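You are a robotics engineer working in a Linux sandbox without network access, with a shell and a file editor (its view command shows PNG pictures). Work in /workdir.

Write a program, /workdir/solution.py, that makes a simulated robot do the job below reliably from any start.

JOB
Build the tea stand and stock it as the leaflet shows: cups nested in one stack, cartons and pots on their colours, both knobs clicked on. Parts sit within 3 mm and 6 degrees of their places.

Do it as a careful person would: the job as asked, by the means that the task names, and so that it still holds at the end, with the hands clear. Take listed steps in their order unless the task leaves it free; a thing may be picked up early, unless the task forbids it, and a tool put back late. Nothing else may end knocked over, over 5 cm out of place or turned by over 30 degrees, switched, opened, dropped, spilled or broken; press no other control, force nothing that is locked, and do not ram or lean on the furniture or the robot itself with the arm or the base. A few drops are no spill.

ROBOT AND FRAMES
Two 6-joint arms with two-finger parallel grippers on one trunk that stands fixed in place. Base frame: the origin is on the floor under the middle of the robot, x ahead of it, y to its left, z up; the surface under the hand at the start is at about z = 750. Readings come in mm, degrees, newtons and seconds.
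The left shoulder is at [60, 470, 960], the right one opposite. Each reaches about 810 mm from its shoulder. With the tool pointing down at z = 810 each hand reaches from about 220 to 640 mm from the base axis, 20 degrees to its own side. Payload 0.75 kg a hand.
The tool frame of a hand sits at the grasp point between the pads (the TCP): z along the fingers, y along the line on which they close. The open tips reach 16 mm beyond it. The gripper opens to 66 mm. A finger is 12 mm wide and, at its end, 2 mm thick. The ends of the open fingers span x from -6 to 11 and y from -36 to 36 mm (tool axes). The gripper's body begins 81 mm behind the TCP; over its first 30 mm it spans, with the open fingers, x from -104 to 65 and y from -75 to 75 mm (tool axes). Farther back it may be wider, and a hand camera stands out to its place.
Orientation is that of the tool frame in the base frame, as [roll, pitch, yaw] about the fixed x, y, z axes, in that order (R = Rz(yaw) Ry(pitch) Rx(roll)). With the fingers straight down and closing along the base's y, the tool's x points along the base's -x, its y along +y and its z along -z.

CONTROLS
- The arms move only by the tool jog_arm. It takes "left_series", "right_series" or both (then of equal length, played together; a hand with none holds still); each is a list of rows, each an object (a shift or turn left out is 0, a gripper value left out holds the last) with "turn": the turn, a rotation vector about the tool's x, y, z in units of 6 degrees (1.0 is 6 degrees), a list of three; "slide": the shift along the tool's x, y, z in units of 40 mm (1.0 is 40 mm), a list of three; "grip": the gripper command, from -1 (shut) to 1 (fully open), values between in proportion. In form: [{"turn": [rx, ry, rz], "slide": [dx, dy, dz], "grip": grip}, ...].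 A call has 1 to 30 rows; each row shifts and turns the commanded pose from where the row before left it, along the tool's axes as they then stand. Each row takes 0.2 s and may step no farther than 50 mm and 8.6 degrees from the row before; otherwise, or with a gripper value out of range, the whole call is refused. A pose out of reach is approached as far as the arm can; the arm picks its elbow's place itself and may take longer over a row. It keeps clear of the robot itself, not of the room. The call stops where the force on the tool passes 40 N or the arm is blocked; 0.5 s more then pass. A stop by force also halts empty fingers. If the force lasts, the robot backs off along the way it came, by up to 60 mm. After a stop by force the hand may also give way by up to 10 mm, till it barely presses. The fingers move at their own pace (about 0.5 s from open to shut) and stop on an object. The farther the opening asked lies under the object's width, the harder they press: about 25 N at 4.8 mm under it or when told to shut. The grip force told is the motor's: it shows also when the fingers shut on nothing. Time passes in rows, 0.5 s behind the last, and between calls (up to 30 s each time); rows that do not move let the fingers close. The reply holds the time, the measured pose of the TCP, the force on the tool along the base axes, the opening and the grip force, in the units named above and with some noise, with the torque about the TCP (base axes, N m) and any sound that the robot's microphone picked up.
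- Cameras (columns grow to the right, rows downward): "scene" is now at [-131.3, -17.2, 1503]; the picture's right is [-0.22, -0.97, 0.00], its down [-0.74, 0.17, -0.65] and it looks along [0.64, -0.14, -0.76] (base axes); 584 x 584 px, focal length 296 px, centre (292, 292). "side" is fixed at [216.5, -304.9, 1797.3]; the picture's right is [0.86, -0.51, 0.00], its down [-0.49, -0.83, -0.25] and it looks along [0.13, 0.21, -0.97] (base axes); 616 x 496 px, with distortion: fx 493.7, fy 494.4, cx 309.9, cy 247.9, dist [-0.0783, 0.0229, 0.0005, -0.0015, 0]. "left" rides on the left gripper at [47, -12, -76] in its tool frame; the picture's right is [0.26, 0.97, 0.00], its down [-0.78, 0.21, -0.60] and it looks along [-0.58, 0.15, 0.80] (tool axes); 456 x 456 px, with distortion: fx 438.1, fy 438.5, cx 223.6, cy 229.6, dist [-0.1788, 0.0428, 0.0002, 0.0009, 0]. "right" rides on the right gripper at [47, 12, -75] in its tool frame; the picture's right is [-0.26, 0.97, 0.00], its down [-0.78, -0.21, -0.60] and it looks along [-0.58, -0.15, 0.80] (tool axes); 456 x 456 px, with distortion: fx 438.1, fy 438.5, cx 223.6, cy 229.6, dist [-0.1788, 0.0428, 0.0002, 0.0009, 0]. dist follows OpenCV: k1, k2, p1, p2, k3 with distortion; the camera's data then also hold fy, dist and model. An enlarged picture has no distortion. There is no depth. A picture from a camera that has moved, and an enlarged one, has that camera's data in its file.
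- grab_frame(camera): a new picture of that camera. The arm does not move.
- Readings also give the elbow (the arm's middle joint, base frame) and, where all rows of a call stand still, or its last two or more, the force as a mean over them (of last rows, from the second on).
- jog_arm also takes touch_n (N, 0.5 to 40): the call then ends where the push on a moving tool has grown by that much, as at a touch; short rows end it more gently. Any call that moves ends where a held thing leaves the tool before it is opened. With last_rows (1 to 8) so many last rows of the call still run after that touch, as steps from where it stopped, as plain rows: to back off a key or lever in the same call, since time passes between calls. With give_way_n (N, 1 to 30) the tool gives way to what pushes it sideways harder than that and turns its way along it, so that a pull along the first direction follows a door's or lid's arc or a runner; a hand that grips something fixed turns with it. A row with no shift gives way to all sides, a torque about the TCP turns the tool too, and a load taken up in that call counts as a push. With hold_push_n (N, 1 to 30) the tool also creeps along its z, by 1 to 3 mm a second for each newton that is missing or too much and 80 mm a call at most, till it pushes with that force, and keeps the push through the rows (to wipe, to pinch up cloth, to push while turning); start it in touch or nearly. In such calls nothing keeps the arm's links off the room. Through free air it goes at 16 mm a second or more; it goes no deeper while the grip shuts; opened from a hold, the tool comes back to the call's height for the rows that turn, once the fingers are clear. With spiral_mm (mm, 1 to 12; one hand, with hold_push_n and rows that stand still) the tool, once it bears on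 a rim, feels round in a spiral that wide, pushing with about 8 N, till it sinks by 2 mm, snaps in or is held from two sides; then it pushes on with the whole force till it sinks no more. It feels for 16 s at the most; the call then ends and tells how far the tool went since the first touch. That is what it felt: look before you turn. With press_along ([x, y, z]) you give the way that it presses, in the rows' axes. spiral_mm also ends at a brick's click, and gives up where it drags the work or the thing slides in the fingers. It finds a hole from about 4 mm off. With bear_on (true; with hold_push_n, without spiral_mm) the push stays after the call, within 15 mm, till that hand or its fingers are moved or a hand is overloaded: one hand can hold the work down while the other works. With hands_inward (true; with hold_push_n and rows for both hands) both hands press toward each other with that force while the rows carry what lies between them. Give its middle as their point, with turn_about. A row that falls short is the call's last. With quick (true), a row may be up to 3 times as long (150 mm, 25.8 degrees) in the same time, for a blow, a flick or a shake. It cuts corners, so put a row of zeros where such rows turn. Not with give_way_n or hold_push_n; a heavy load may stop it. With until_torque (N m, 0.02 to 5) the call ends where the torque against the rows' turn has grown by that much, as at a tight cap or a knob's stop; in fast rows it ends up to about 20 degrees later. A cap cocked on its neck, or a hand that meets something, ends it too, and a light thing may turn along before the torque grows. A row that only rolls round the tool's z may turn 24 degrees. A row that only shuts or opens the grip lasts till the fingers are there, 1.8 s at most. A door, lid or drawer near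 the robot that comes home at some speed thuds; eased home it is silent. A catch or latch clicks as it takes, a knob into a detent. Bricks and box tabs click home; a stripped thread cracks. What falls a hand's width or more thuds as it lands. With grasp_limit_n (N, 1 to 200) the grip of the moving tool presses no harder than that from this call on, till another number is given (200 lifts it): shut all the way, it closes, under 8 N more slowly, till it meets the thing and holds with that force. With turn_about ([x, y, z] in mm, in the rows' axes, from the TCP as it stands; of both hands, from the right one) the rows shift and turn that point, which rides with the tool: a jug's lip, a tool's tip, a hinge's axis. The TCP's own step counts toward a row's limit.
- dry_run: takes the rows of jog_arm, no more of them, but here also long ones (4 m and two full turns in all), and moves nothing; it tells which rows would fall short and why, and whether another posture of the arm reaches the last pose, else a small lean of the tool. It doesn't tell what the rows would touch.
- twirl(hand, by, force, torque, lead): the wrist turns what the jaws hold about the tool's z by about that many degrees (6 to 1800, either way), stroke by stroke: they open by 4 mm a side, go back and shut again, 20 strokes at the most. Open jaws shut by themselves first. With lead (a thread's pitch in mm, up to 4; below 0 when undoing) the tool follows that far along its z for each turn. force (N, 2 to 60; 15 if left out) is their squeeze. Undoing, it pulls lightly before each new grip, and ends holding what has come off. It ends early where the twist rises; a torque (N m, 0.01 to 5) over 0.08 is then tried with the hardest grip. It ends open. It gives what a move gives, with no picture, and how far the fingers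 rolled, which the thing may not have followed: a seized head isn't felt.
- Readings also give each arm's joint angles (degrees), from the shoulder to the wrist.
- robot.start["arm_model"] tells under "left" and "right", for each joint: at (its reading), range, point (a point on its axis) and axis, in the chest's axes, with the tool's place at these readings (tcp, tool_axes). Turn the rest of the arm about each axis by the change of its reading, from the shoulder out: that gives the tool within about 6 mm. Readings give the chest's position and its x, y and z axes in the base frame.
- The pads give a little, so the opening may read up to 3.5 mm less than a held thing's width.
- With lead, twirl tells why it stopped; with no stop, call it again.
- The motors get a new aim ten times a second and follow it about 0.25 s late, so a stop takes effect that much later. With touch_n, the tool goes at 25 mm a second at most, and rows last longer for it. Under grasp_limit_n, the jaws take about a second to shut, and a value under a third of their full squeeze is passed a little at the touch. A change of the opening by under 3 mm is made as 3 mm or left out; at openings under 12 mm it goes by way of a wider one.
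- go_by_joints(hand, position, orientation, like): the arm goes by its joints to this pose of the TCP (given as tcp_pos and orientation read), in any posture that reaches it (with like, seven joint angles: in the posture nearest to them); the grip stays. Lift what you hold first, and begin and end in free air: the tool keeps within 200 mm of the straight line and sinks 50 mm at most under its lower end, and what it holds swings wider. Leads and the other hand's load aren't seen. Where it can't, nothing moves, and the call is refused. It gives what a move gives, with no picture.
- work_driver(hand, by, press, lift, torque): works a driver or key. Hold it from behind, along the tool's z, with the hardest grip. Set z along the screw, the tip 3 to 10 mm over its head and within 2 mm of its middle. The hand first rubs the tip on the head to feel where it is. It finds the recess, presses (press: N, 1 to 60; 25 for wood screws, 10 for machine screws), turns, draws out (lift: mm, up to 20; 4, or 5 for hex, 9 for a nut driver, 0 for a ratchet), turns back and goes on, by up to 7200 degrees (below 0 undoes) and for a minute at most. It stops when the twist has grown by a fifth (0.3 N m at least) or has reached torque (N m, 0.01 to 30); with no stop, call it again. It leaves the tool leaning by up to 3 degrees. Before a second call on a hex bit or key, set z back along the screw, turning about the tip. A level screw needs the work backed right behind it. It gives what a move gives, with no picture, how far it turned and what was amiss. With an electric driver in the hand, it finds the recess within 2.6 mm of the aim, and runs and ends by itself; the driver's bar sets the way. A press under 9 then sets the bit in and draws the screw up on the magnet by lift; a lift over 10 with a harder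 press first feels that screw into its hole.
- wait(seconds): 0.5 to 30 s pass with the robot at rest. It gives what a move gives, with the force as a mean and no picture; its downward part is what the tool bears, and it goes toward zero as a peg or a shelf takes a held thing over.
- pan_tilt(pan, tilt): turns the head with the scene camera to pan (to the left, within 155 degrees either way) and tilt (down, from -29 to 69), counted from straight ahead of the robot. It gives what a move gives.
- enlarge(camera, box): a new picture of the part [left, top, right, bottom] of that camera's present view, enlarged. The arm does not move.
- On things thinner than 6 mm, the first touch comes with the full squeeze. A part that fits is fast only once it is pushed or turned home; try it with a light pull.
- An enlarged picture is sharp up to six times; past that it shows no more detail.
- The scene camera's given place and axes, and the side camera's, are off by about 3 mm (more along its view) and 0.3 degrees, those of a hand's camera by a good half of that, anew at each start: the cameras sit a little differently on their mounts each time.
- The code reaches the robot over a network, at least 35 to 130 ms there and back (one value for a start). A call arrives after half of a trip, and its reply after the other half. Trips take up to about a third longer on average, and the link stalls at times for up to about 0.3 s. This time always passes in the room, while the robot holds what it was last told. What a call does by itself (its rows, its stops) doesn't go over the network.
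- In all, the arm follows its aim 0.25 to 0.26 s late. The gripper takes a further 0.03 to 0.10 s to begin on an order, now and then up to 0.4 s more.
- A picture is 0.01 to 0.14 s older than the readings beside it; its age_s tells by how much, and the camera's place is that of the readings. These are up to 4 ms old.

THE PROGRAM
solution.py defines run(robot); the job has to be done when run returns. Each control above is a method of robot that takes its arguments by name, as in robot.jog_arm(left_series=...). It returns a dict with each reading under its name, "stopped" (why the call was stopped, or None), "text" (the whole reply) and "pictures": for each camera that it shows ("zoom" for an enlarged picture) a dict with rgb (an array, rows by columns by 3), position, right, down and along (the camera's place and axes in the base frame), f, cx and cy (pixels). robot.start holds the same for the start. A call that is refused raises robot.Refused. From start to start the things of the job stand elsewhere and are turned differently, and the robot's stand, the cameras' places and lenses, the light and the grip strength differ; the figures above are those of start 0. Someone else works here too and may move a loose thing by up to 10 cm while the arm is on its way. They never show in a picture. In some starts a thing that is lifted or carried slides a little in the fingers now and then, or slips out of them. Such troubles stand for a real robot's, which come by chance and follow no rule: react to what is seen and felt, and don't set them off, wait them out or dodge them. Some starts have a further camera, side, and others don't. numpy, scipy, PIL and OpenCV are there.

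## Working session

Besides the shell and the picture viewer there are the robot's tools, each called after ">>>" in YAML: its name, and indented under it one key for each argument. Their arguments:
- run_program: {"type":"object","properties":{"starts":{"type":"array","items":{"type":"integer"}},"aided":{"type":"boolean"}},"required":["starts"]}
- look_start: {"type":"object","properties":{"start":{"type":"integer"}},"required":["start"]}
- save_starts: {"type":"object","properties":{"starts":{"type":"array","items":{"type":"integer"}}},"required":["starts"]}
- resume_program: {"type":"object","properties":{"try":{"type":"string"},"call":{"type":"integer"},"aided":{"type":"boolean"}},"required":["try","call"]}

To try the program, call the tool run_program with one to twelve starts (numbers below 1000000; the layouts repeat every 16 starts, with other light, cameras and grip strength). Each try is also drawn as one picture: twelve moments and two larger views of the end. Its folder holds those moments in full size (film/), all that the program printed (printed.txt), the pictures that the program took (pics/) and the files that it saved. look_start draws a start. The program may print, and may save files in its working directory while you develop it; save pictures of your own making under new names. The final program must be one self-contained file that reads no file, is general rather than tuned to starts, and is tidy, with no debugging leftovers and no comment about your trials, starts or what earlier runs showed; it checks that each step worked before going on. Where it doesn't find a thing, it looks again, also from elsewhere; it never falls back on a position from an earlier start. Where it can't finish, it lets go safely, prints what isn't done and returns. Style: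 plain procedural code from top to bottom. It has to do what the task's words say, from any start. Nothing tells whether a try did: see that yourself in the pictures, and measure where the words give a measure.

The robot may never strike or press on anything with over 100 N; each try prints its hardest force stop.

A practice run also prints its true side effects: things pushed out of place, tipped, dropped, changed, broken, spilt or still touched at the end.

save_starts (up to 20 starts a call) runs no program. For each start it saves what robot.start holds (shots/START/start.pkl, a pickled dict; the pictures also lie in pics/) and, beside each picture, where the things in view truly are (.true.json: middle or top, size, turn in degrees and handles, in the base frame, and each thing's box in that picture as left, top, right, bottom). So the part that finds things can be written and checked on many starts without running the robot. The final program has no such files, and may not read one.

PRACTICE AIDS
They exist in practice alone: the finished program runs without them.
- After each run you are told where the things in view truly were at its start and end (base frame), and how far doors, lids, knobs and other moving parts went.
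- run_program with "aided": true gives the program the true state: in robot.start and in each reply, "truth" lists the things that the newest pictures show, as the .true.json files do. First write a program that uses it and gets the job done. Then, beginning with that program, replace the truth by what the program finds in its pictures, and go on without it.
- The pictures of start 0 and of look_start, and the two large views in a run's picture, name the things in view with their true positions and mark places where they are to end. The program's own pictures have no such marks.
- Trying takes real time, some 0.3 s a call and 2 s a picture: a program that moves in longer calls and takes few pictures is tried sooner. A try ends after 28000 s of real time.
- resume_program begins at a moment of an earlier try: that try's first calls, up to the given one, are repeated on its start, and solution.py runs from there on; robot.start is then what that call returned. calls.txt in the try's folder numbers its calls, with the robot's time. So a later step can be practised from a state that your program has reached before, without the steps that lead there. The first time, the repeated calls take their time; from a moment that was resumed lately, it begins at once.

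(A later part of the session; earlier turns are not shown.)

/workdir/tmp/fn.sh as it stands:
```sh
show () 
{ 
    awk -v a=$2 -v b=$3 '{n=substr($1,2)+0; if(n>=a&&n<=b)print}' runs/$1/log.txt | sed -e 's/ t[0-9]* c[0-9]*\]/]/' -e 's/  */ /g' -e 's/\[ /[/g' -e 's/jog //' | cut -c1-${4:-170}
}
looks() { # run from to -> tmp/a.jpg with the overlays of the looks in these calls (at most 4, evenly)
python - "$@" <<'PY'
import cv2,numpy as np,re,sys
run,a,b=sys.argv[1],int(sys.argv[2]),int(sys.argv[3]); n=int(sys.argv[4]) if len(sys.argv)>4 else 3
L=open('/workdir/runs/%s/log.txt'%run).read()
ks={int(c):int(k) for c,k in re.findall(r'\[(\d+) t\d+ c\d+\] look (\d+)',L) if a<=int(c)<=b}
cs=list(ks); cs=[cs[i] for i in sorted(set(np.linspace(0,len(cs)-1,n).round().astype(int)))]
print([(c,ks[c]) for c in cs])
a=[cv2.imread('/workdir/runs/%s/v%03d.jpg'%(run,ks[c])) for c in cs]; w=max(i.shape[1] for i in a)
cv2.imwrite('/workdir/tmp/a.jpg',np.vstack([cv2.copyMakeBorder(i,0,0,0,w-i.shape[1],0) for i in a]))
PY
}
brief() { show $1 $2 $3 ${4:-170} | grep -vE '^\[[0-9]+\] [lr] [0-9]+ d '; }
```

View /workdir/tmp/a.jpg

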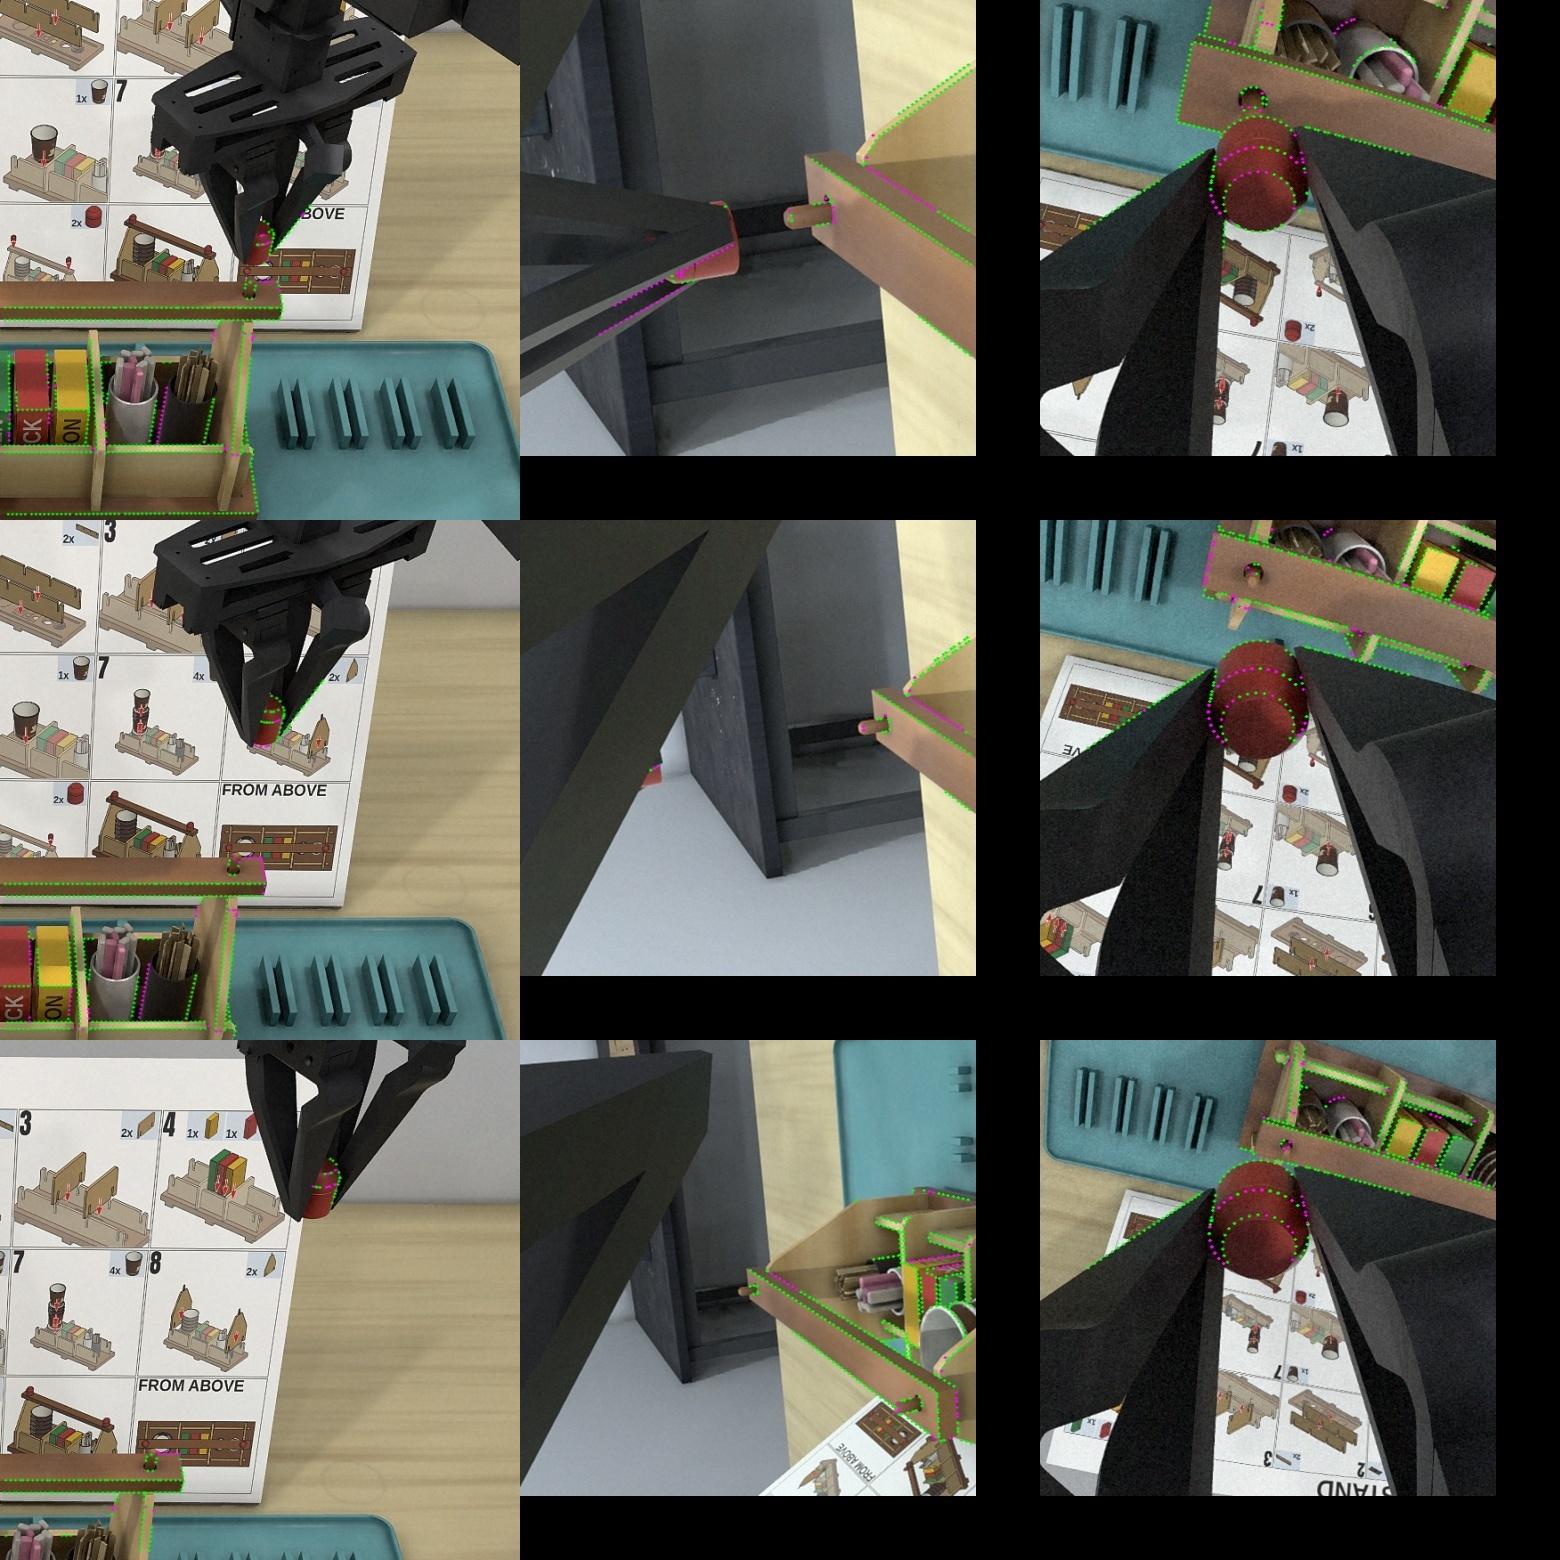

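```bash
cd /workdir; . tmp/fn.sh; sed -n 1544,1552p runs/036_start23/calls.txt | cut -c1-260; for r in 18 28 19 31 23; do echo "== $r"; n=$(grep -n "PLAN knob" runs/036_start$r/log.txt | head -1 | cut -d: -f1); grep -E "SITS (rail|first panel|second panel)" runs/036_start$r/log.txt | cut -c1-150; tail -n +$n runs/036_start$r/log.txt | grep -E "PLAN|PICK|ENTER|PRESS|SOUND|SEAT|ERR" | head -16 | sed -e 's/ t[0-9]* c[0-9]*\]/]/' -e 's/  */ /g' | cut -c1-130; done
```

```text
1544 1666.0 s jog_arm
1545 1666.8 s jog_arm
1546 1667.7 s jog_arm
1547 1668.5 s jog_arm
1548 1669.4 s jog_arm
1549 1670.9 s jog_arm
1550 1672.2 s jog_arm
1551 1672.3 s enlarge
1552 1672.4 s enlarge
== 18
[1278 t1340 c286] SITS first panel True [-0.23 -0.61  0.02 -0.13  0.12  0.32]
[1360 t1410 c295] SITS second panel True [-0.49  0.04 -0.33 -0.    0.2   0.21]
[1423 t1471 c308] SITS rail True [-1.09  0.23 -0.4   0.11 -0.15  0.22]
[1424] PLAN knob knob 2 left cost 5.5 at [ 0. 0. 11.] w20 along [ 0.13 -0.03 -0.99] RELAY [-180. -120. 0.]
[1455] PICK knob 2 True 18.7
[1471] ENTER (0, 0) [ 0.09 0.11 -0.09 -0.09 -0.19 0.03]
[1475] SEAT True
[1481] PLAN knob knob 2 right cost 1.8 at [ 0. 0. 11.] w20 along [ 0.23 0.13 -0.96]
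[1511] PICK knob 2 True 19.0
[1533] ENTER (0, 0) [-0.16 -0.39 1.74 -0.2 -0.65 0.07]
[1534] SOUND ['heard: snap'] []
[1535] PRESS None [-0.28 0.17 0.49 -0.11 -0.84 -0.1 ]
[1535] SEAT True
[1543] PLAN knob knob 1 left cost 3.4 at [ 0. 0. 11.] w20 along [ 0.6 -0.15 -0.79]
[1575] PICK knob 1 True 18.5
[1601] ENTER (0, 0) [-0.86 1.57 2.19 0.85 1.11 -0.25]
[1603] SOUND ['heard: snap'] []
[1604] PRESS None [-0.3 0.29 0.82 0.77 0.91 0.01]
[1604] SEAT True
== 28
[1507 t1532 c330] SITS first panel True [-0.74  0.27 -0.33 -1.03  0.35  0.46]
[1590 t1612 c347] SITS second panel True [-0.69 -0.01 -0.25 -0.05  0.42 -0.06]
[1647 t1673 c365] SITS rail True [ 0.06 -0.08  0.01 -0.16  0.06 -0.14]
[1648] PLAN knob knob 1 left cost 6.2 at [ 0. 0. 11.] w20 along [ 0.11 -0.37 -0.92] RELAY [ -0. -120. 0.]
[1678] PICK knob 1 True 17.9
[1692] ENTER (0, 0) [-1.27 0.75 1.69 0.56 0.31 -0.13]
[1696] SEAT True
[1702] PLAN knob knob 1 right cost 1.7 at [ 0. 0. 11.] w20 along [ 0.12 -0.03 -0.99]
[1737] PICK knob 1 True 18.9
[1761] ENTER (0, 0) [-0.72 0.4 1.58 1.22 1.47 -0.23]
[1763] SOUND ['heard: snap'] []
[1764] PRESS None [ 1.5 0.54 0.36 1.31 1.17 -0.04]
[1764] SEAT True
[1771] PLAN knob knob 2 left cost 3.5 at [ 0. 0. 11.] w20 along [ 0.61 -0. -0.8 ]
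[1800] PICK knob 2 False 37.8
[1800] PLAN knob knob 2 left cost 3.5 at [ 0. 0. 11.] w20 along [ 0.61 0. -0.8 ]
[1824] PICK knob 2 True 18.9
[1850] ENTER (0, 0) [ 0.45 2.85 1.58 0.58 1.54 -0.61]
[1852] SOUND ['heard: snap'] []
== 19
[1290 t1432 c291] SITS first panel True [-0.62  0.37 -0.42 -0.02 -0.16  0.12]
[1380 t1520 c303] SITS second panel True [-0.23 -0.35 -0.3  -0.12  0.1  -0.21]
[1440 t1590 c320] SITS rail True [0.22 0.9  0.18 0.17 0.02 0.11]
[1441] PLAN knob knob 1 left cost 3.8 at [ 0. 0. 11.] w20 along [-0.19 -0.76 -0.62]
[1468] PICK knob 1 True 18.7
[1493] ENTER (0, 0) [ 2.61 -1.29 1.37 -0.34 -0.48 -0.27]
[1495] SOUND ['heard: snap'] []
[1496] PRESS None [ 0.05 0.7 0.39 -0.36 0.51 0.26]
[1496] SEAT True
[1504] PLAN knob knob 2 left cost 1.4 at [ 0. 0. 11.] w20 along [ 0.01 0.01 -1. ]
[1529] PICK knob 2 False 0.0
[1556] PLAN knob knob 2 left cost 2.6 at [ 0. 0. 11.] w20 along [-0. 0. -1.]
[1579] PICK knob 2 True 17.7
[1585] SEAT False
[1596] ENTER (0, 0) [ 0.49 1.53 8.49 0.13 0. -0.12]
[1611] ENTER (0, 0) [-0.56 2.5 8.74 0.69 -0.17 -0.08]
[1622] ENTER (0, 0.7) [-0.85 -0.18 8.97 0.17 -0.03 0.03]
[1635] ENTER (0.7, -0.4) [ 0.74 2.41 9.03 0.77 -0.37 0.2 ]
[1648] ENTER (-0.7, -0.4) [ 0.34 1.94 9.08 0.69 -0.3 0.01]
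== 31
[1372 t1430 c297] SITS first panel True [ 0.23  0.19 -0.28  0.01  0.36  0.21]
[1463 t1515 c310] SITS second panel True [-0.29 -0.68 -0.35 -0.21  0.32 -0.38]
[1578 t1674 c347] SITS rail True [ 0.5  -0.31  0.14  0.04  0.14  0.22]
[1579] PLAN knob knob 1 left cost 6.0 at [ 0. 0. 11.] w20 along [ 0.01 0.01 -1. ] RELAY [ 0. -120. 0.]
[1608] PICK knob 1 True 17.8
[1624] ENTER (0, 0) [-0.26 -0.27 0.19 0.08 -0.17 0.18]
[1628] SEAT True
[1634] PLAN knob knob 1 right cost 2.2 at [ 0. 0. 11.] w20 along [ 0.25 0.06 -0.97]
[1667] PICK knob 1 True 18.7
[1693] ENTER (0, 0) [-0.36 -1.14 1.09 -0.3 1.16 0.61]
[1699] PRESS None [ 0.57 -0.26 1.25 -0.51 0.98 0.26]
[1727] ENTER (0, 0) [-0.32 0.29 11.42 -0.25 0.84 -0.06]
[1751] ENTER (0, 0.7) [-0.35 1.19 11.51 -0.34 1.01 -0.23]
[1779] ENTER (0.7, -0.4) [ 0.88 0.21 11.61 -0.57 -0.08 -0.04]
[1804] ENTER (-0.7, -0.4) [-0.86 -0.71 11.43 -0.19 1. -0.18]
[1827] ENTER (0, 0) [ 0.46 1.43 11.87 0.03 0.9 -0.19]
[1853] ENTER (0, -1.1) [ 0.07 -0.63 11.82 -0.61 0.33 0.21]
[1880] ENTER (1.1, 0.6) [ 0.89 0.31 11.88 -0.37 0.6 -0.09]
[1905] ENTER (-1.1, 0.6) [-1.28 1.28 12.47 0.23 1.72 -0.18]
== 23
[1282 t1376 c300] SITS first panel True [-0.76  0.29 -0.69 -0.22 -0.11  0.12]
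[1376 t1465 c310] SITS second panel True [-0.33 -0.25 -0.37 -0.02  0.27  0.03]
[1428 t1520 c325] SITS rail True [-1.04 -0.84  0.23 -0.13  0.07 -0.14]
[1429] PLAN knob knob 1 left cost 5.5 at [ 0. 0. 11.] w20 along [ 0.14 0.04 -0.99] RELAY [ -45. -120. -0.]
[1464] PICK knob 1 True 17.7
[1478] ENTER (0, 0) [-0.61 0.63 0.74 0.17 0.19 0.37]
[1482] SEAT True
[1488] PLAN knob knob 1 right cost 1.5 at [ 0. 0. 11.] w20 along [ 0. -0. -1.]
[1520] PICK knob 1 True 18.6
[1543] ENTER (0, 0) [ 0.98 0.07 0.94 0.11 -1.18 -0.17]
[1549] PRESS None [ 6.74 -0.08 31.52 0.36 -5.27 -0.16]
[1559] ENTER (0, 0) [ 1.86 0.35 46.89 0.05 1.33 -0.13]
[1572] ENTER (0, 0.7) [ 5.65 -0.21 89.3 0.07 0.17 0.23]
[1585] ENTER (0.7, -0.4) [-0.47 -0.5 99.12 -0.2 0.7 -0.28]
[1598] ENTER (-0.7, -0.4) [ -2.81 -0.99 101.34 -0.18 0.68 0.02]
[1611] ENTER (0, 0) [ 2.3 0.43 104.49 -0.01 0.08 -0.16]
[1624] ENTER (0, -1.1) [ 0.11 -0.83 102.91 -0.19 0.51 -0.12]
[1637] ENTER (1.1, 0.6) [ 3.74 0.71 105.9 -0.03 0.43 0.02]
[1650] ENTER (-1.1, 0.6) [ -1.61 0.63 101.3 0.05 0.63 0.35]
```

```bash
cd /workdir; . tmp/fn.sh; show 036_start31 1668 1730 160; echo; show 036_start19 1504 1600 160
```

```text
[1668] r 2 d [-8.3 -4.2 44.9] mv [-3.7 -4.9 46.2] off [-3.5 -5.2 -16.8] w 18.7 F [0 -1 -6] [125.83 -126.21 -84.71 3.03 -1.28 14.12]
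[1669] r 10 d [119. -133.6 137.7] mv [119.2 -127.6 143.6] off [-2.7 1.6 -11.9] w 18.7 F [16 15 4] [2.97 -1.54 58.98 0.33 -0.93 -0.2 ]
[1670] r 2 d [-0.1 -0.2 -30.1] mv [-0.7 0.6 -29.8] off [-3.5 2.3 -11.6] w 18.7 F [16 13 2] [3.69 -2.13 29.18 0.37 -1.04 0.64]
[1673] look 201 s0.90 l0.85 r0.87 corr 0.1 slip [0. -0. 0.1 0. -0. 0. ] 0.62[0, 0, 60] at [3.23 -2.14 29.2 0.32 -1.02 0.72] POOR [('black pot', (0.48), 25)]
[1674] r 1 d [3.2 -2.4 -0.1] mv [2.4 -0.6 -0.6] off [-4.3 4. -12.3] w 18.7 F [16 14 3] [0.79 -1.71 28.69 0.07 0.01 0.25]
[1675] r 1 d [-0.5 -2.1 -6.9] mv [-1.7 -1.7 -6.4] off [-5.5 4.4 -11.8] w 18.7 F [14 13 3] [2.58 0.12 22.28 0.45 -0.32 0.38]
[1676] r 1 d [1. -0.6 -5.9] mv [1.7 -1. -2.2] off [-4.9 4. -8.2] w 18.7 F [12 11 3] [0.75 1.13 20.08 0.66 0.08 0.06]
[1676] lower 21.0 True [0.75 1.13 20.08 0.66 0.08 0.06]
[1679] look 202 s0.91 l0.81 r0.76 corr 0.3 slip [-0.1 0. 0.1 0. 0.2 -0. ] 0.68[0, 0, 68] at [0.61 1.41 20.15 0.7 0.24 0.03] POOR [('second divider', (0.48), 79)
[1680] r 1 d [-0.7 0.1 -7.4] mv [-0.8 -1. -9.4] off [-5.1 2.9 -10.1] w 18.6 F [11 10 1] [1.46 2.53 10.75 0.79 0.13 -0.03]
[1681] r 1 d [1.3 1.9 0. ] mv [0.2 0.3 0.2] off [-6.1 1.3 -10. ] w 18.6 F [2 1 -1] [1.25 2.2 10.96 0.7 0.24 -0.1 ]
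[1682] r 1 d [0.9 1.4 0. ] mv [0.4 1.6 0.3] off [-6.6 1.5 -9.6] w 18.6 F [-2 -2 -3] [0.91 0.46 11.3 0.21 0.26 -0.07]
[1683] r 1 d [0.6 -0. -0. ] mv [0.1 0. 0.3] off [-7.1 1.5 -9.3] w 18.6 F [-6 -5 -4] [0.79 0.45 11.62 0.22 0.36 -0.07]
[1684] r 1 d [0.5 0.3 -0. ] mv [2.2 0.6 0.6] off [-5.5 1.8 -8.7] w 18.6 F [6 5 0] [-1.5 -0.33 12.28 -0.14 0.89 -0.25]
[1685] r 1 d [-1.5 -0.3 0. ] mv [-0.7 0.7 -0.1] off [-4.7 2.8 -8.8] w 18.6 F [6 6 0] [-0.72 -1.02 12.13 -0.25 0.7 -0.33]
[1686] r 1 d [-0.4 -0.8 -0. ] mv [-0.7 -0.9 0. ] off [-5. 2.8 -8.8] w 18.6 F [5 5 -1] [-0.01 -0.05 12.12 -0.07 0.48 -0.29]
[1686] lower 14.5 True [-0.01 -0.05 12.12 -0.07 0.48 -0.29]
[1687] r 1 d [-1.3 -1.1 -7.9] mv [-0.5 -0.5 -1.5] off [-4.2 3.3 -2.5] w 18.6 F [7 6 2] [0.5 0.51 10.62 0.12 0.37 -0.34]
[1688] r 1 d [-0.2 -0.1 -4.7] mv [-0.2 0. -1.9] off [-4.2 3.4 0.3] w 18.6 F [6 5 3] [0.7 0.48 8.71 0.13 0.36 -0.02]
[1688] lower 9.5 True [0.7 0.48 8.71 0.13 0.36 -0.02]
[1689] r 1 d [-0.3 -0.3 -5.9] mv [-0.8 -0.6 -5.9] off [-4.6 3.1 0.3] w 18.6 F [6 5 3] [1.46 1.1 2.82 0.32 0.34 0.17]
[1690] r 1 d [0.1 0. -4.2] mv [0.9 0.3 -1.5] off [-3.9 3.3 3. ] w 17.9 F [7 6 7] [0.53 0.69 1.33 0.14 0.55 0.34]
[1691] r 1 d [-0.1 -0.1 -2.3] mv [0.3 0.5 -0.1] off [-3.5 3.9 5.3] w 17.8 F [8 8 8] [0.2 0.14 1.26 0.06 0.75 0.38]
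[1692] r 1 d [-0. -0. -2.3] mv [0.3 0.5 -0.2] off [-3.2 4.4 7.3] w 17.8 F [7 8 11] [-0.13 -0.46 1.07 -0.12 0.95 0.54]
[1693] r 1 d [-0. -0. -2.1] mv [0.2 0.6 -0. ] off [-2.9 5.1 9.4] w 17.8 F [8 7 11] [-0.36 -1.14 1.09 -0.3 1.16 0.61]
[1693] lower -1.0 False [-0.36 -1.14 1.09 -0.3 1.16 0.61]
[1693] ENTER (0, 0) [-0.36 -1.14 1.09 -0.3 1.16 0.61]
[1694] r 1 d [-4.2 -1.6 -11.5] mv [-0.4 -1.3 0. ] off [0.9 5.4 20.9] w 17.8 F [9 8 15] [-0.01 0.19 1.11 -0.21 1.16 0.59]
[1695] r 1 d [-4.4 -1.8 -11.3] mv [0. -1.5 -0.3] off [5.3 5.6 32. ] w 17.8 F [-3 -2 16] [-0.01 1.76 0.8 -0.13 0.96 0.16]
[1696] r 1 d [-4.6 -1.9 -11.1] mv [-0.5 -1.1 -0.1] off [9.4 6.4 43. ] w 17.8 F [-6 -6 19] [0.53 2.94 0.66 -0.05 0.66 -0.08]
[1697] r 1 d [-4.8 -2. -10.9] mv [-0.2 -0.1 -0.1] off [14. 8.4 53.8] w 17.8 F [8 6 32] [0.75 3.03 0.54 -0.15 0.57 -0.16]
[1698] r 1 d [-5. -2.2 -10.7] mv [-0.3 -1.4 0.1] off [18.7 9.1 64.7] w 17.8 F [-6 -6 32] [1.11 4.51 0.58 -0.08 0.16 -0.4 ]
[1699] r 1 d [23. 9.5 55.7] mv [0.5 4.6 0.6] off [-3.8 4.2 9.6] w 17.8 F [4 4 10] [0.57 -0.26 1.25 -0.51 0.98 0.26]
[1699] PRESS None [0.57 -0.26 1.25 -0.51 0.98 0.26]
[1700] r 1 d [0.1 0.1 6.1] mv [0. -1.9 -0. ] off [-3.9 2.2 3.4] w 17.8 F [-5 -4 3] [0.53 1.82 1.19 0.06 0.85 0.09]
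[1703] look 203 s0.81 l0.77 r0.76 corr 0.2 slip [-0.5 0.3 0.2 0.1 -0.1 -0. ] 0.64[0, 6, 61] at [-0.22 2.04 1.23 0.13 0.6 0.11] POOR [('second panel', (0.41), 12
[1704] r 1 d [1.2 1.3 28.9] mv [-1.4 -1.2 14.9] off [-6.6 -0.2 -10.6] w 17.8 F [-6 -5 -5] [1.29 3.44 16.05 0.57 -0.21 -0.26]
[1705] r 1 d [-0.1 0. 5. ] mv [0.1 0.2 5.9] off [-6.3 -0.1 -9.6] w 17.8 F [-6 -4 -5] [1.19 3.24 21.97 0.47 -0.1 -0.47]
[1708] look 204 s0.81 l0.75 r0.81 corr 0.2 slip [-0.3 0. -0.2 0. -0. -0. ] 0.73[0, 0, 75] at [0.38 3.35 21.71 0.46 -0.11 -0.41] POOR [('second panel', (0.34), 1
[1709] r 1 d [-0.7 1.4 -8.2] mv [1.4 2.4 0.3] off [-4.2 0.9 -1.2] w 17.8 F [6 6 2] [-0.99 0.72 22.01 -0.18 0.32 -0.1 ]
[1710] r 1 d [-1.4 -0.3 -5.2] mv [-0.3 -0.1 -5.9] off [-3.1 1.1 -1.8] w 17.8 F [8 8 3] [-0.68 0.79 16.09 -0.19 0.22 0.04]
[1711] r 1 d [-1. 0.1 -4.1] mv [-1.8 1.2 -2.1] off [-4. 2.2 0.3] w 17.8 F [4 4 3] [1.28 -0.43 13.95 -0.4 -0.29 0.49]
[1712] r 1 d [1.2 -0.6 -0.1] mv [0.1 -0.3 -0.1] off [-5.1 2.5 0.3] w 17.8 F [5 3 2] [1.15 -0.12 13.89 -0.3 -0.19 0.47]
[1713] r 1 d [0.8 -0.1 -0. ] mv [1.5 -0.7 -0.4] off [-4.4 1.8 -0.2] w 17.8 F [6 5 4] [-0.47 0.56 13.48 -0.18 0.21 0.26]
[1714] r 1 d [-0.6 0.6 0. ] mv [0. -0.1 -0.2] off [-3.8 1.2 -0.4] w 17.8 F [0 0 2] [-0.48 0.67 13.29 -0.18 0.21 0.16]
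[1715] r 1 d [-0.3 0.5 0. ] mv [0.1 0.1 -0.1] off [-3.3 0.8 -0.6] w 17.8 F [6 5 4] [-0.58 0.55 13.18 -0.28 0.22 -0.01]
[1715] lower 14.5 True [-0.58 0.55 13.18 -0.28 0.22 -0.01]
[1716] r 1 d [-0.8 0.1 -3.6] mv [-0.7 1.4 -0.4] off [-3.3 2.1 2.8] w 17.8 F [3 3 4] [0.22 -0.92 12.8 -0.68 0.05 -0.01]
[1717] r 1 d [0.3 -0.9 -1.5] mv [-0.1 0.4 -1.1] off [-3.6 3.5 3.2] w 17.8 F [5 4 7] [0.31 -1.36 11.71 -0.77 0.16 0.03]
[1718] r 1 d [0.2 -1. -1.5] mv [0.1 -1. -0.2] off [-3.7 3.5 4.5] w 17.8 F [6 6 7] [0.18 -0.29 11.54 -0.48 0.14 0.05]
[1719] r 1 d [0.1 -0. -1.5] mv [0.3 0.7 0.2] off [-3.5 4.2 6.2] w 17.8 F [7 8 9] [-0.12 -1.03 11.75 -0.57 0.24 0.08]
[1720] r 1 d [-0.2 -0.9 -1.5] mv [0.1 0. -0.2] off [-3.2 5.1 7.5] w 17.8 F [8 8 10] [-0.3 -1.05 11.62 -0.46 0.54 0.17]
[1720] lower 9.5 False [-0.3 -1.05 11.62 -0.46 0.54 0.17]
[1721] r 1 d [-0.3 -1. 0.7] mv [-0.6 -2.6 -0.1] off [-3.5 3.4 6.6] w 17.8 F [-5 -3 2] [0.2 1.72 11.49 0.12 0.5 0.11]
[1722] r 1 d [0.2 1. 0.1] mv [-0. 0.9 -0.1] off [-3.7 3.3 6.4] w 17.8 F [7 7 9] [0.2 0.79 11.4 0.03 0.61 0.04]
[1723] r 1 d [0.3 1. -0.1] mv [-0. 0. 0.] off [-4. 2.4 6.5] w 17.8 F [1 1 6] [0.2 0.79 11.4 0.03 0.61 0.04]
[1724] r 1 d [0.3 1. -0. ] mv [0.5 2.1 0.1] off [-3.9 3.5 6.7] w 17.8 F [3 5 7] [-0.26 -1.52 11.57 -0.63 0.86 0.05]
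[1725] r 1 d [-0.2 -1. 0.1] mv [-0.4 -2. 0. ] off [-4.1 2.5 6.6] w 17.8 F [-6 -4 3] [0.11 0.64 11.58 -0.16 0.63 0. ]
[1726] r 1 d [0.3 1. 0.1] mv [0.6 2.4 -0.2] off [-3.7 3.9 6.4] w 17.8 F [6 5 9] [-0.44 -1.97 11.46 -0.83 0.87 0. ]
[1727] r 1 d [-0.6 -2. -0.9] mv [-0.2 -2.1 -0. ] off [-3.3 3.8 7.2] w 17.8 F [4 3 6] [-0.32 0.29 11.42 -0.25 0.84 -0.06]
[1727] RUB False [-0.32 0.29 11.42 -0.25 0.84 -0.06]
[1727] ENTER (0, 0) [-0.32 0.29 11.42 -0.25 0.84 -0.06]
[1728] r 1 d [0. 0. 3.7] mv [-0.5 -1. 0. ] off [-3.8 2.8 3.5] w 17.8 F [-6 -6 1] [0.19 1.39 11.41 0.03 0.62 -0.05]

[1504] CHECKPOINT 18
[1504] PLAN knob knob 2 left cost 1.4 at [0. 0. 11.] w20 along [0.01 0.01 -1. ]
[1506] l 2 d [-2.7 -1.2 11.4] mv [-0.8 2.3 30.1] off [-0.7 2.3 -2.9] w 37.7 F [-10 18 -3] 
[1507] l 13 d [104.6 388.3 -134.8] mv [104. 384.4 -143.5] off [-1.5 -4. -12.3] w 37.7 F [14 -5 -2] 
[1508] l 2 d [0.2 0. -60. ] mv [0.1 -0.4 -46.5] off [-1.7 -4.4 1.2] w 37.7 F [1 -1 4] 
[1511] look 176 s0.92 r0.90 l0.91 corr 0.2 
[1512] l 1 d [2.2 4.7 -0. ] mv [-0.4 1.9 -2.7] off [-4.2 -7.3 -1.5] w 37.7 F [3 -2 2] 
[1513] l 1 d [2.5 2.9 -0. ] mv [0.9 4.4 -2.2] off [-5.9 -5.7 -3.7] w 37.7 F [-6 3 1] 
[1514] l 1 d [-1.8 0.1 -16.3] mv [1.9 -0.6 -11. ] off [-2.1 -6.5 1.6] w 37.7 F [-2 -1 3] 
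[1515] l 1 d [-0.9 -0.5 -5.4] mv [-2. 0.5 -6.7] off [-3.2 -5.5 0.3] w 37.7 F [-6 1 2] 
[1516] l 1 d [0.9 -0.9 -5.1] mv [1.8 -1.3 -2.7] off [-2.3 -5.9 2.7] w 37.7 F [1 0 3] 
[1517] l 1 d [-0.4 0.1 -1.3] mv [-0.9 0.6 -3.2] off [-2.8 -5.5 0.8] w 37.7 F [2 -2 2] 
[1518] l 1 d [0.8 -0.7 0. ] mv [-1.9 0.5 -3.3] off [-5.6 -4.3 -2.5] w 37.7 F [-12 5 0] 
[1519] l 1 d [2.5 -1. 0.1] mv [2.2 -0.6 -0. ] off [-5.8 -3.9 -2.6] w 37.7 F [-13 3 2] 
[1522] look 177 s0.92 r0.89 l0.83 corr 0.5 
[1523] l 1 d [-1.8 0.5 -11.4] mv [1.6 -0.8 -7.3] off [-2.5 -5.2 1.6] w 37.7 F [-1 0 2] 
[1524] l 1 d [-1.7 0.6 -4.1] mv [-1.3 -0.3 -4.7] off [-2.1 -6. 1. ] w 37.7 F [-4 1 2] 
[1525] l 1 d [-0.3 0.7 -4. ] mv [-0.3 0.7 -3. ] off [-2.1 -6.1 1.9] w 37.7 F [2 -1 4] 
[1527] l 1 d [0.9 -0.3 45.2] mv [-1.7 -2.1 0.9] off [0. 0. 0.] w 0.0 F [1 0 0] STOP stopped in row 1 (left hand): the held thing left the tool; the commanded po
[1528] l 1 d [1.1 -0.5 44.9] mv [-3.4 1.5 32.5] off [-4.5 2. -12.4] w 0.0 F [0 0 -5] 
[1529] l 1 d [-0.4 0.2 6.5] mv [0.1 -0.2 6.8] off [-4. 1.6 -12.1] w 0.0 F [1 1 -5] 
[1529] PICK knob 2 False 0.0
[1529] release 
[1531] l 1 d [-0.9 0.3 31.1] mv [-1.8 0.7 28.4] off [-4.2 1.9 -13.3] w 29.9 F [1 0 -5] 
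[1531] CARRY False
[1532] l 1 d [-4.2 1.9 -10.3] mv [-0.9 0.6 0.5] off [-0.9 0.6 -2.5] w 29.9 F [-5 2 -1] 
[1533] l 14 d [-195.7 -43.6 230.1] mv [-194. -44.2 228.5] off [0.8 0.8 -3. ] w 29.9 F [9 -5 4] 
[1534] look 178 l0.95 corr 0.2 
[1535] l 11 d [-116.5 -124.2 -48.8] mv [-118.3 -123. -45.7] off [-1.7 3.6 -0.6] w 29.9 F [-3 10 -3] 
[1536] look 179 l0.93 corr 0.4 
[1537] l 1 d [-1.7 3.6 2.4] mv [0.7 -0.1 0.2] off [0.7 -0.1 -2.9] w 29.9 F [4 -8 2] 
[1538] l 20 d [161.9 212.8 61.5] mv [159. 216.4 60.2] off [0.2 2. -2.4] w 29.9 F [11 -1 2] 
[1539] look 180 l0.94 corr 0.2 
[1541] l 12 d [-75.1 83.4 -48.6] mv [-74.9 82.2 -45.8] off [1.6 0.6 0.3] w 66.0 F [8 2 0] 
[1542] look 181 l0.91 corr 0.3 
[1543] r 17 d [24.6 179.7 33.2] mv [27.7 177.9 37.7] off [-3.1 -2.6 3.4] w 65.8 F [-11 -7 -5] 
[1544] look 182 r0.91 corr 0.2 
[1545] r 1 d [-3.1 -2.6 6.5] mv [0.1 0.7 0.8] off [0.1 0.7 -2.2] w 65.8 F [9 6 3] 
[1546] r 12 d [-118.4 124.6 -59.2] mv [-120. 121.8 -50.2] off [-3.2 -3.5 3.1] w 65.8 F [-3 -10 -3] 
[1547] look 183 r0.93 corr 0.5 
[1548] r 1 d [-3.2 -3.5 6.1] mv [0.3 -1.2 0.3] off [0.3 -1.2 -2.7] w 65.8 F [-1 2 -2] 
[1549] r 18 d [171.7 -213. 61.9] mv [168.2 -213.5 55.9] off [1.1 -1.1 -3.5] w 65.8 F [13 2 2] 
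[1550] look 184 r0.97 corr 0.9 
[1552] r 13 d [-71.9 -85.4 -48.6] mv [-73.1 -85.8 -47.4] off [0.2 0. -1.9] w 65.8 F [9 -1 0] 
[1553] look 185 r0.86 corr 0.1 
[1556] look 186 s0.93 s0.90 s0.94 
[1556] SEARCH missing []
[1556] PLAN knob knob 2 left cost 2.6 at [0. 0. 11.] w20 along [-0. 0. -1.]
[1558] l 25 d [247.9 -130.3 -221.4] mv [248.7 -128.4 -218.2] off [-1.3 2.2 2.4] w 38.0 F [-14 4 2] 
[1561] look 187 s0.91 r0.91 l0.72 corr 0.9 
[1562] l 1 d [0. -1.1 -12. ] mv [3.7 -2.8 -6.5] off [2.5 0.5 7.9] w 38.0 F [1 -1 3] 
[1563] l 1 d [-2.9 1. -9. ] mv [-2. 0.9 -8.5] off [3.4 0.4 8.5] w 38.0 F [2 -1 3] 
[1564] l 1 d [-0.6 -0.3 -5.3] mv [-1. 0. -6.2] off [3. 0.7 7.6] w 38.0 F [-1 -1 2] 
[1565] l 1 d [-0.3 -0.1 -3. ] mv [-0. -0.4 -2. ] off [3.4 0.4 8.5] w 38.0 F [0 1 3] 
[1566] l 1 d [-0.5 0.2 -3. ] mv [-1.2 0.9 -4.4] off [2.7 1.1 7.1] w 38.0 F [-5 2 2] 
[1569] look 188 s0.91 r0.90 l0.85 corr 0.4 
[1570] l 1 d [0.6 -0.4 -8.8] mv [0.7 -0.7 -8. ] off [2.8 0.8 7.9] w 38.0 F [1 -1 2] 
[1571] l 1 d [0.1 0.1 -5.2] mv [-1.4 0.3 -7.7] off [1.3 1. 5.4] w 38.0 F [-8 3 3] 
[1572] l 1 d [1.8 -0.4 -3. ] mv [0.1 -0.1 -4.2] off [-0.4 1.3 4.2] w 38.0 F [-13 5 3] 
[1573] l 1 d [1.4 -0.2 0. ] mv [2.4 -0.7 0.2] off [0.6 0.8 4.3] w 38.0 F [-5 3 2] 
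[1575] l 1 d [2.4 -1. 50.2] mv [-11.9 5.6 1.9] off [-12.4 7.6 -44.1] w 21.8 F [22 -6 -25] 
[1576] l 1 d [-3.2 1.1 38.2] mv [6.1 -3.4 69.3] off [-3. 3.3 -13.1] w 17.7 F [1 0 -4] 
[1579] look 189 s0.00 r0.00 l0.70 corr 0.0 slip [1.9 -0.2 0.4 -0.1 -0.2 0. ] 0.49[0, 0, 45] at POOR [('knob 2', (0.49), 91)]
[1579] look 190 s0.00 r0.00 l0.81 corr 0.0 slip [0.2 0. -0.5 0.4 -0.7 0. ] 0.69[0, 0, 64] at 
[1579] PICK knob 2 True 17.7
[1580] l 2 d [-3.2 3.3 49.9] mv [-3.4 0.5 49.9] off [-3.2 0.6 -13.1] w 17.7 F [1 0 -4] [-13.68 164.63 -47.29 -1.61 -1.98 -45.09]
[1581] l 10 d [-108.9 -126. 105.6] mv [-106.6 -125.8 107.8] off [-1.1 1.6 -10.4] w 17.7 F [3 -3 -4] [-2.26 0.42 60.67 0.32 1.18 -0.22]
[1582] l 2 d [0. -0.1 -30. ] mv [1. -0.8 -26.3] off [-0.3 0.8 -6.7] w 17.7 F [15 -11 3] [-0.91 0.58 34.37 0.42 0.67 -0.23]
[1585] look 191 s0.00 r0.00 l0.00 corr 0.0 slip [0. 0. 0. 0. 0. 0.] 0.00[0, 0, 0] at [-0.91 0.58 34.37 0.42 0.67 -0.23] 
[1585] look 192 s0.00 r0.00 l0.00 corr 0.0 slip [0. 0. 0. 0. 0. 0.] 0.00[0, 0, 0] at [-0.33 0.9 33.08 0.67 0.1 -0.01] 
[1585] SEAT False
[1586] l 2 d [-0.3 0.9 26.4] mv [-1.4 2.5 35.6] off [-1.3 2.6 2.6] w 17.7 F [-12 10 -6] [122.1 -115.74 239.69 1.1 0.22 45.06]
[1587] l 12 d [113.3 125.1 -143.8] mv [115.1 122.2 -137.4] off [0.8 -1.2 8.3] w 17.7 F [2 -1 3] [1.36 0.78 102.2 0.88 -0.24 0.25]
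[1588] l 2 d [0.2 0. -60. ] mv [1.7 -0.9 -59.5] off [2.3 -2.2 8.8] w 17.7 F [2 -1 3] [2.32 2.52 42.68 0.86 -0.26 -0.18]
[1591] look 193 s0.00 r0.00 l0.81 corr 0.0 slip [-0.3 -0.2 0.5 -0.3 0.6 0. ] 0.68[0, 0, 61] at [2.04 2.33 43.22 0.55 0.31 -0.17] 
[1592] l 1 d [-2.2 2.1 0.1] mv [-2. 1.1 -3. ] off [2.5 -3.2 5.7] w 17.7 F [0 -1 2] [0.93 0.16 40.2 -0.06 0.22 -0.15]
[1593] l 1 d [-0.2 0.1 -18.5] mv [0.4 0.7 -15.4] off [3.1 -2.6 8.8] w 17.7 F [2 0 3] [0.26 0.57 24.79 -0.06 0.11 -0.08]
[1594] l 1 d [-0.2 0.1 -11.6] mv [0.1 0.1 -12.2] off [3.4 -2.5 8.2] w 17.7 F [1 -1 3] [0.15 0.67 12.59 -0.07 0.11 -0.1 ]
[1595] l 1 d [-0.1 0. -6.1] mv [0.3 -0.2 -3.9] off [3.8 -2.8 10.4] w 17.7 F [0 1 6] [0.35 1. 8.69 0.03 0.1 -0.11]
[1596] l 1 d [-0.1 0. -4.3] mv [0.5 -0.1 -0.2] off [4.3 -2.9 14.5] w 17.7 F [-4 0 10] [0.49 1.53 8.49 0.13 0. -0.12]
[1596] lower -1.0 False [0.49 1.53 8.49 0.13 0. -0.12]
[1596] ENTER (0, 0) [0.49 1.53 8.49 0.13 0. -0.12]
[1597] l 1 d [0.3 -0.1 11. ] mv [-1.3 0.5 0.4] off [2.8 -2.3 3.9] w 17.7 F [4 -2 0] [-0.06 0.15 8.89 -0.17 0.11 -0.1 ]
[1600] look 194 s0.42 r0.00 l0.83 corr 0.1 slip [-0.1 -0.1 0.2 -0.1 -0.2 0. ] 0.75[4, 0, 69] at [-0.12 0.08 9.21 -0.31 -0.03 -0.12] base [-5.3 0.5 0. 0. -0.1 0.
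```

```bash
cd /workdir; . tmp/fn.sh; looks 036_start31 1670 1730 3; cp tmp/a.jpg tmp/b.jpg; looks 036_start19 1510 1590 4
```

```text
[(1673, 201), (1703, 203), (1708, 204)]
[(1511, 176), (1542, 181), (1553, 185), (1585, 192)]
```

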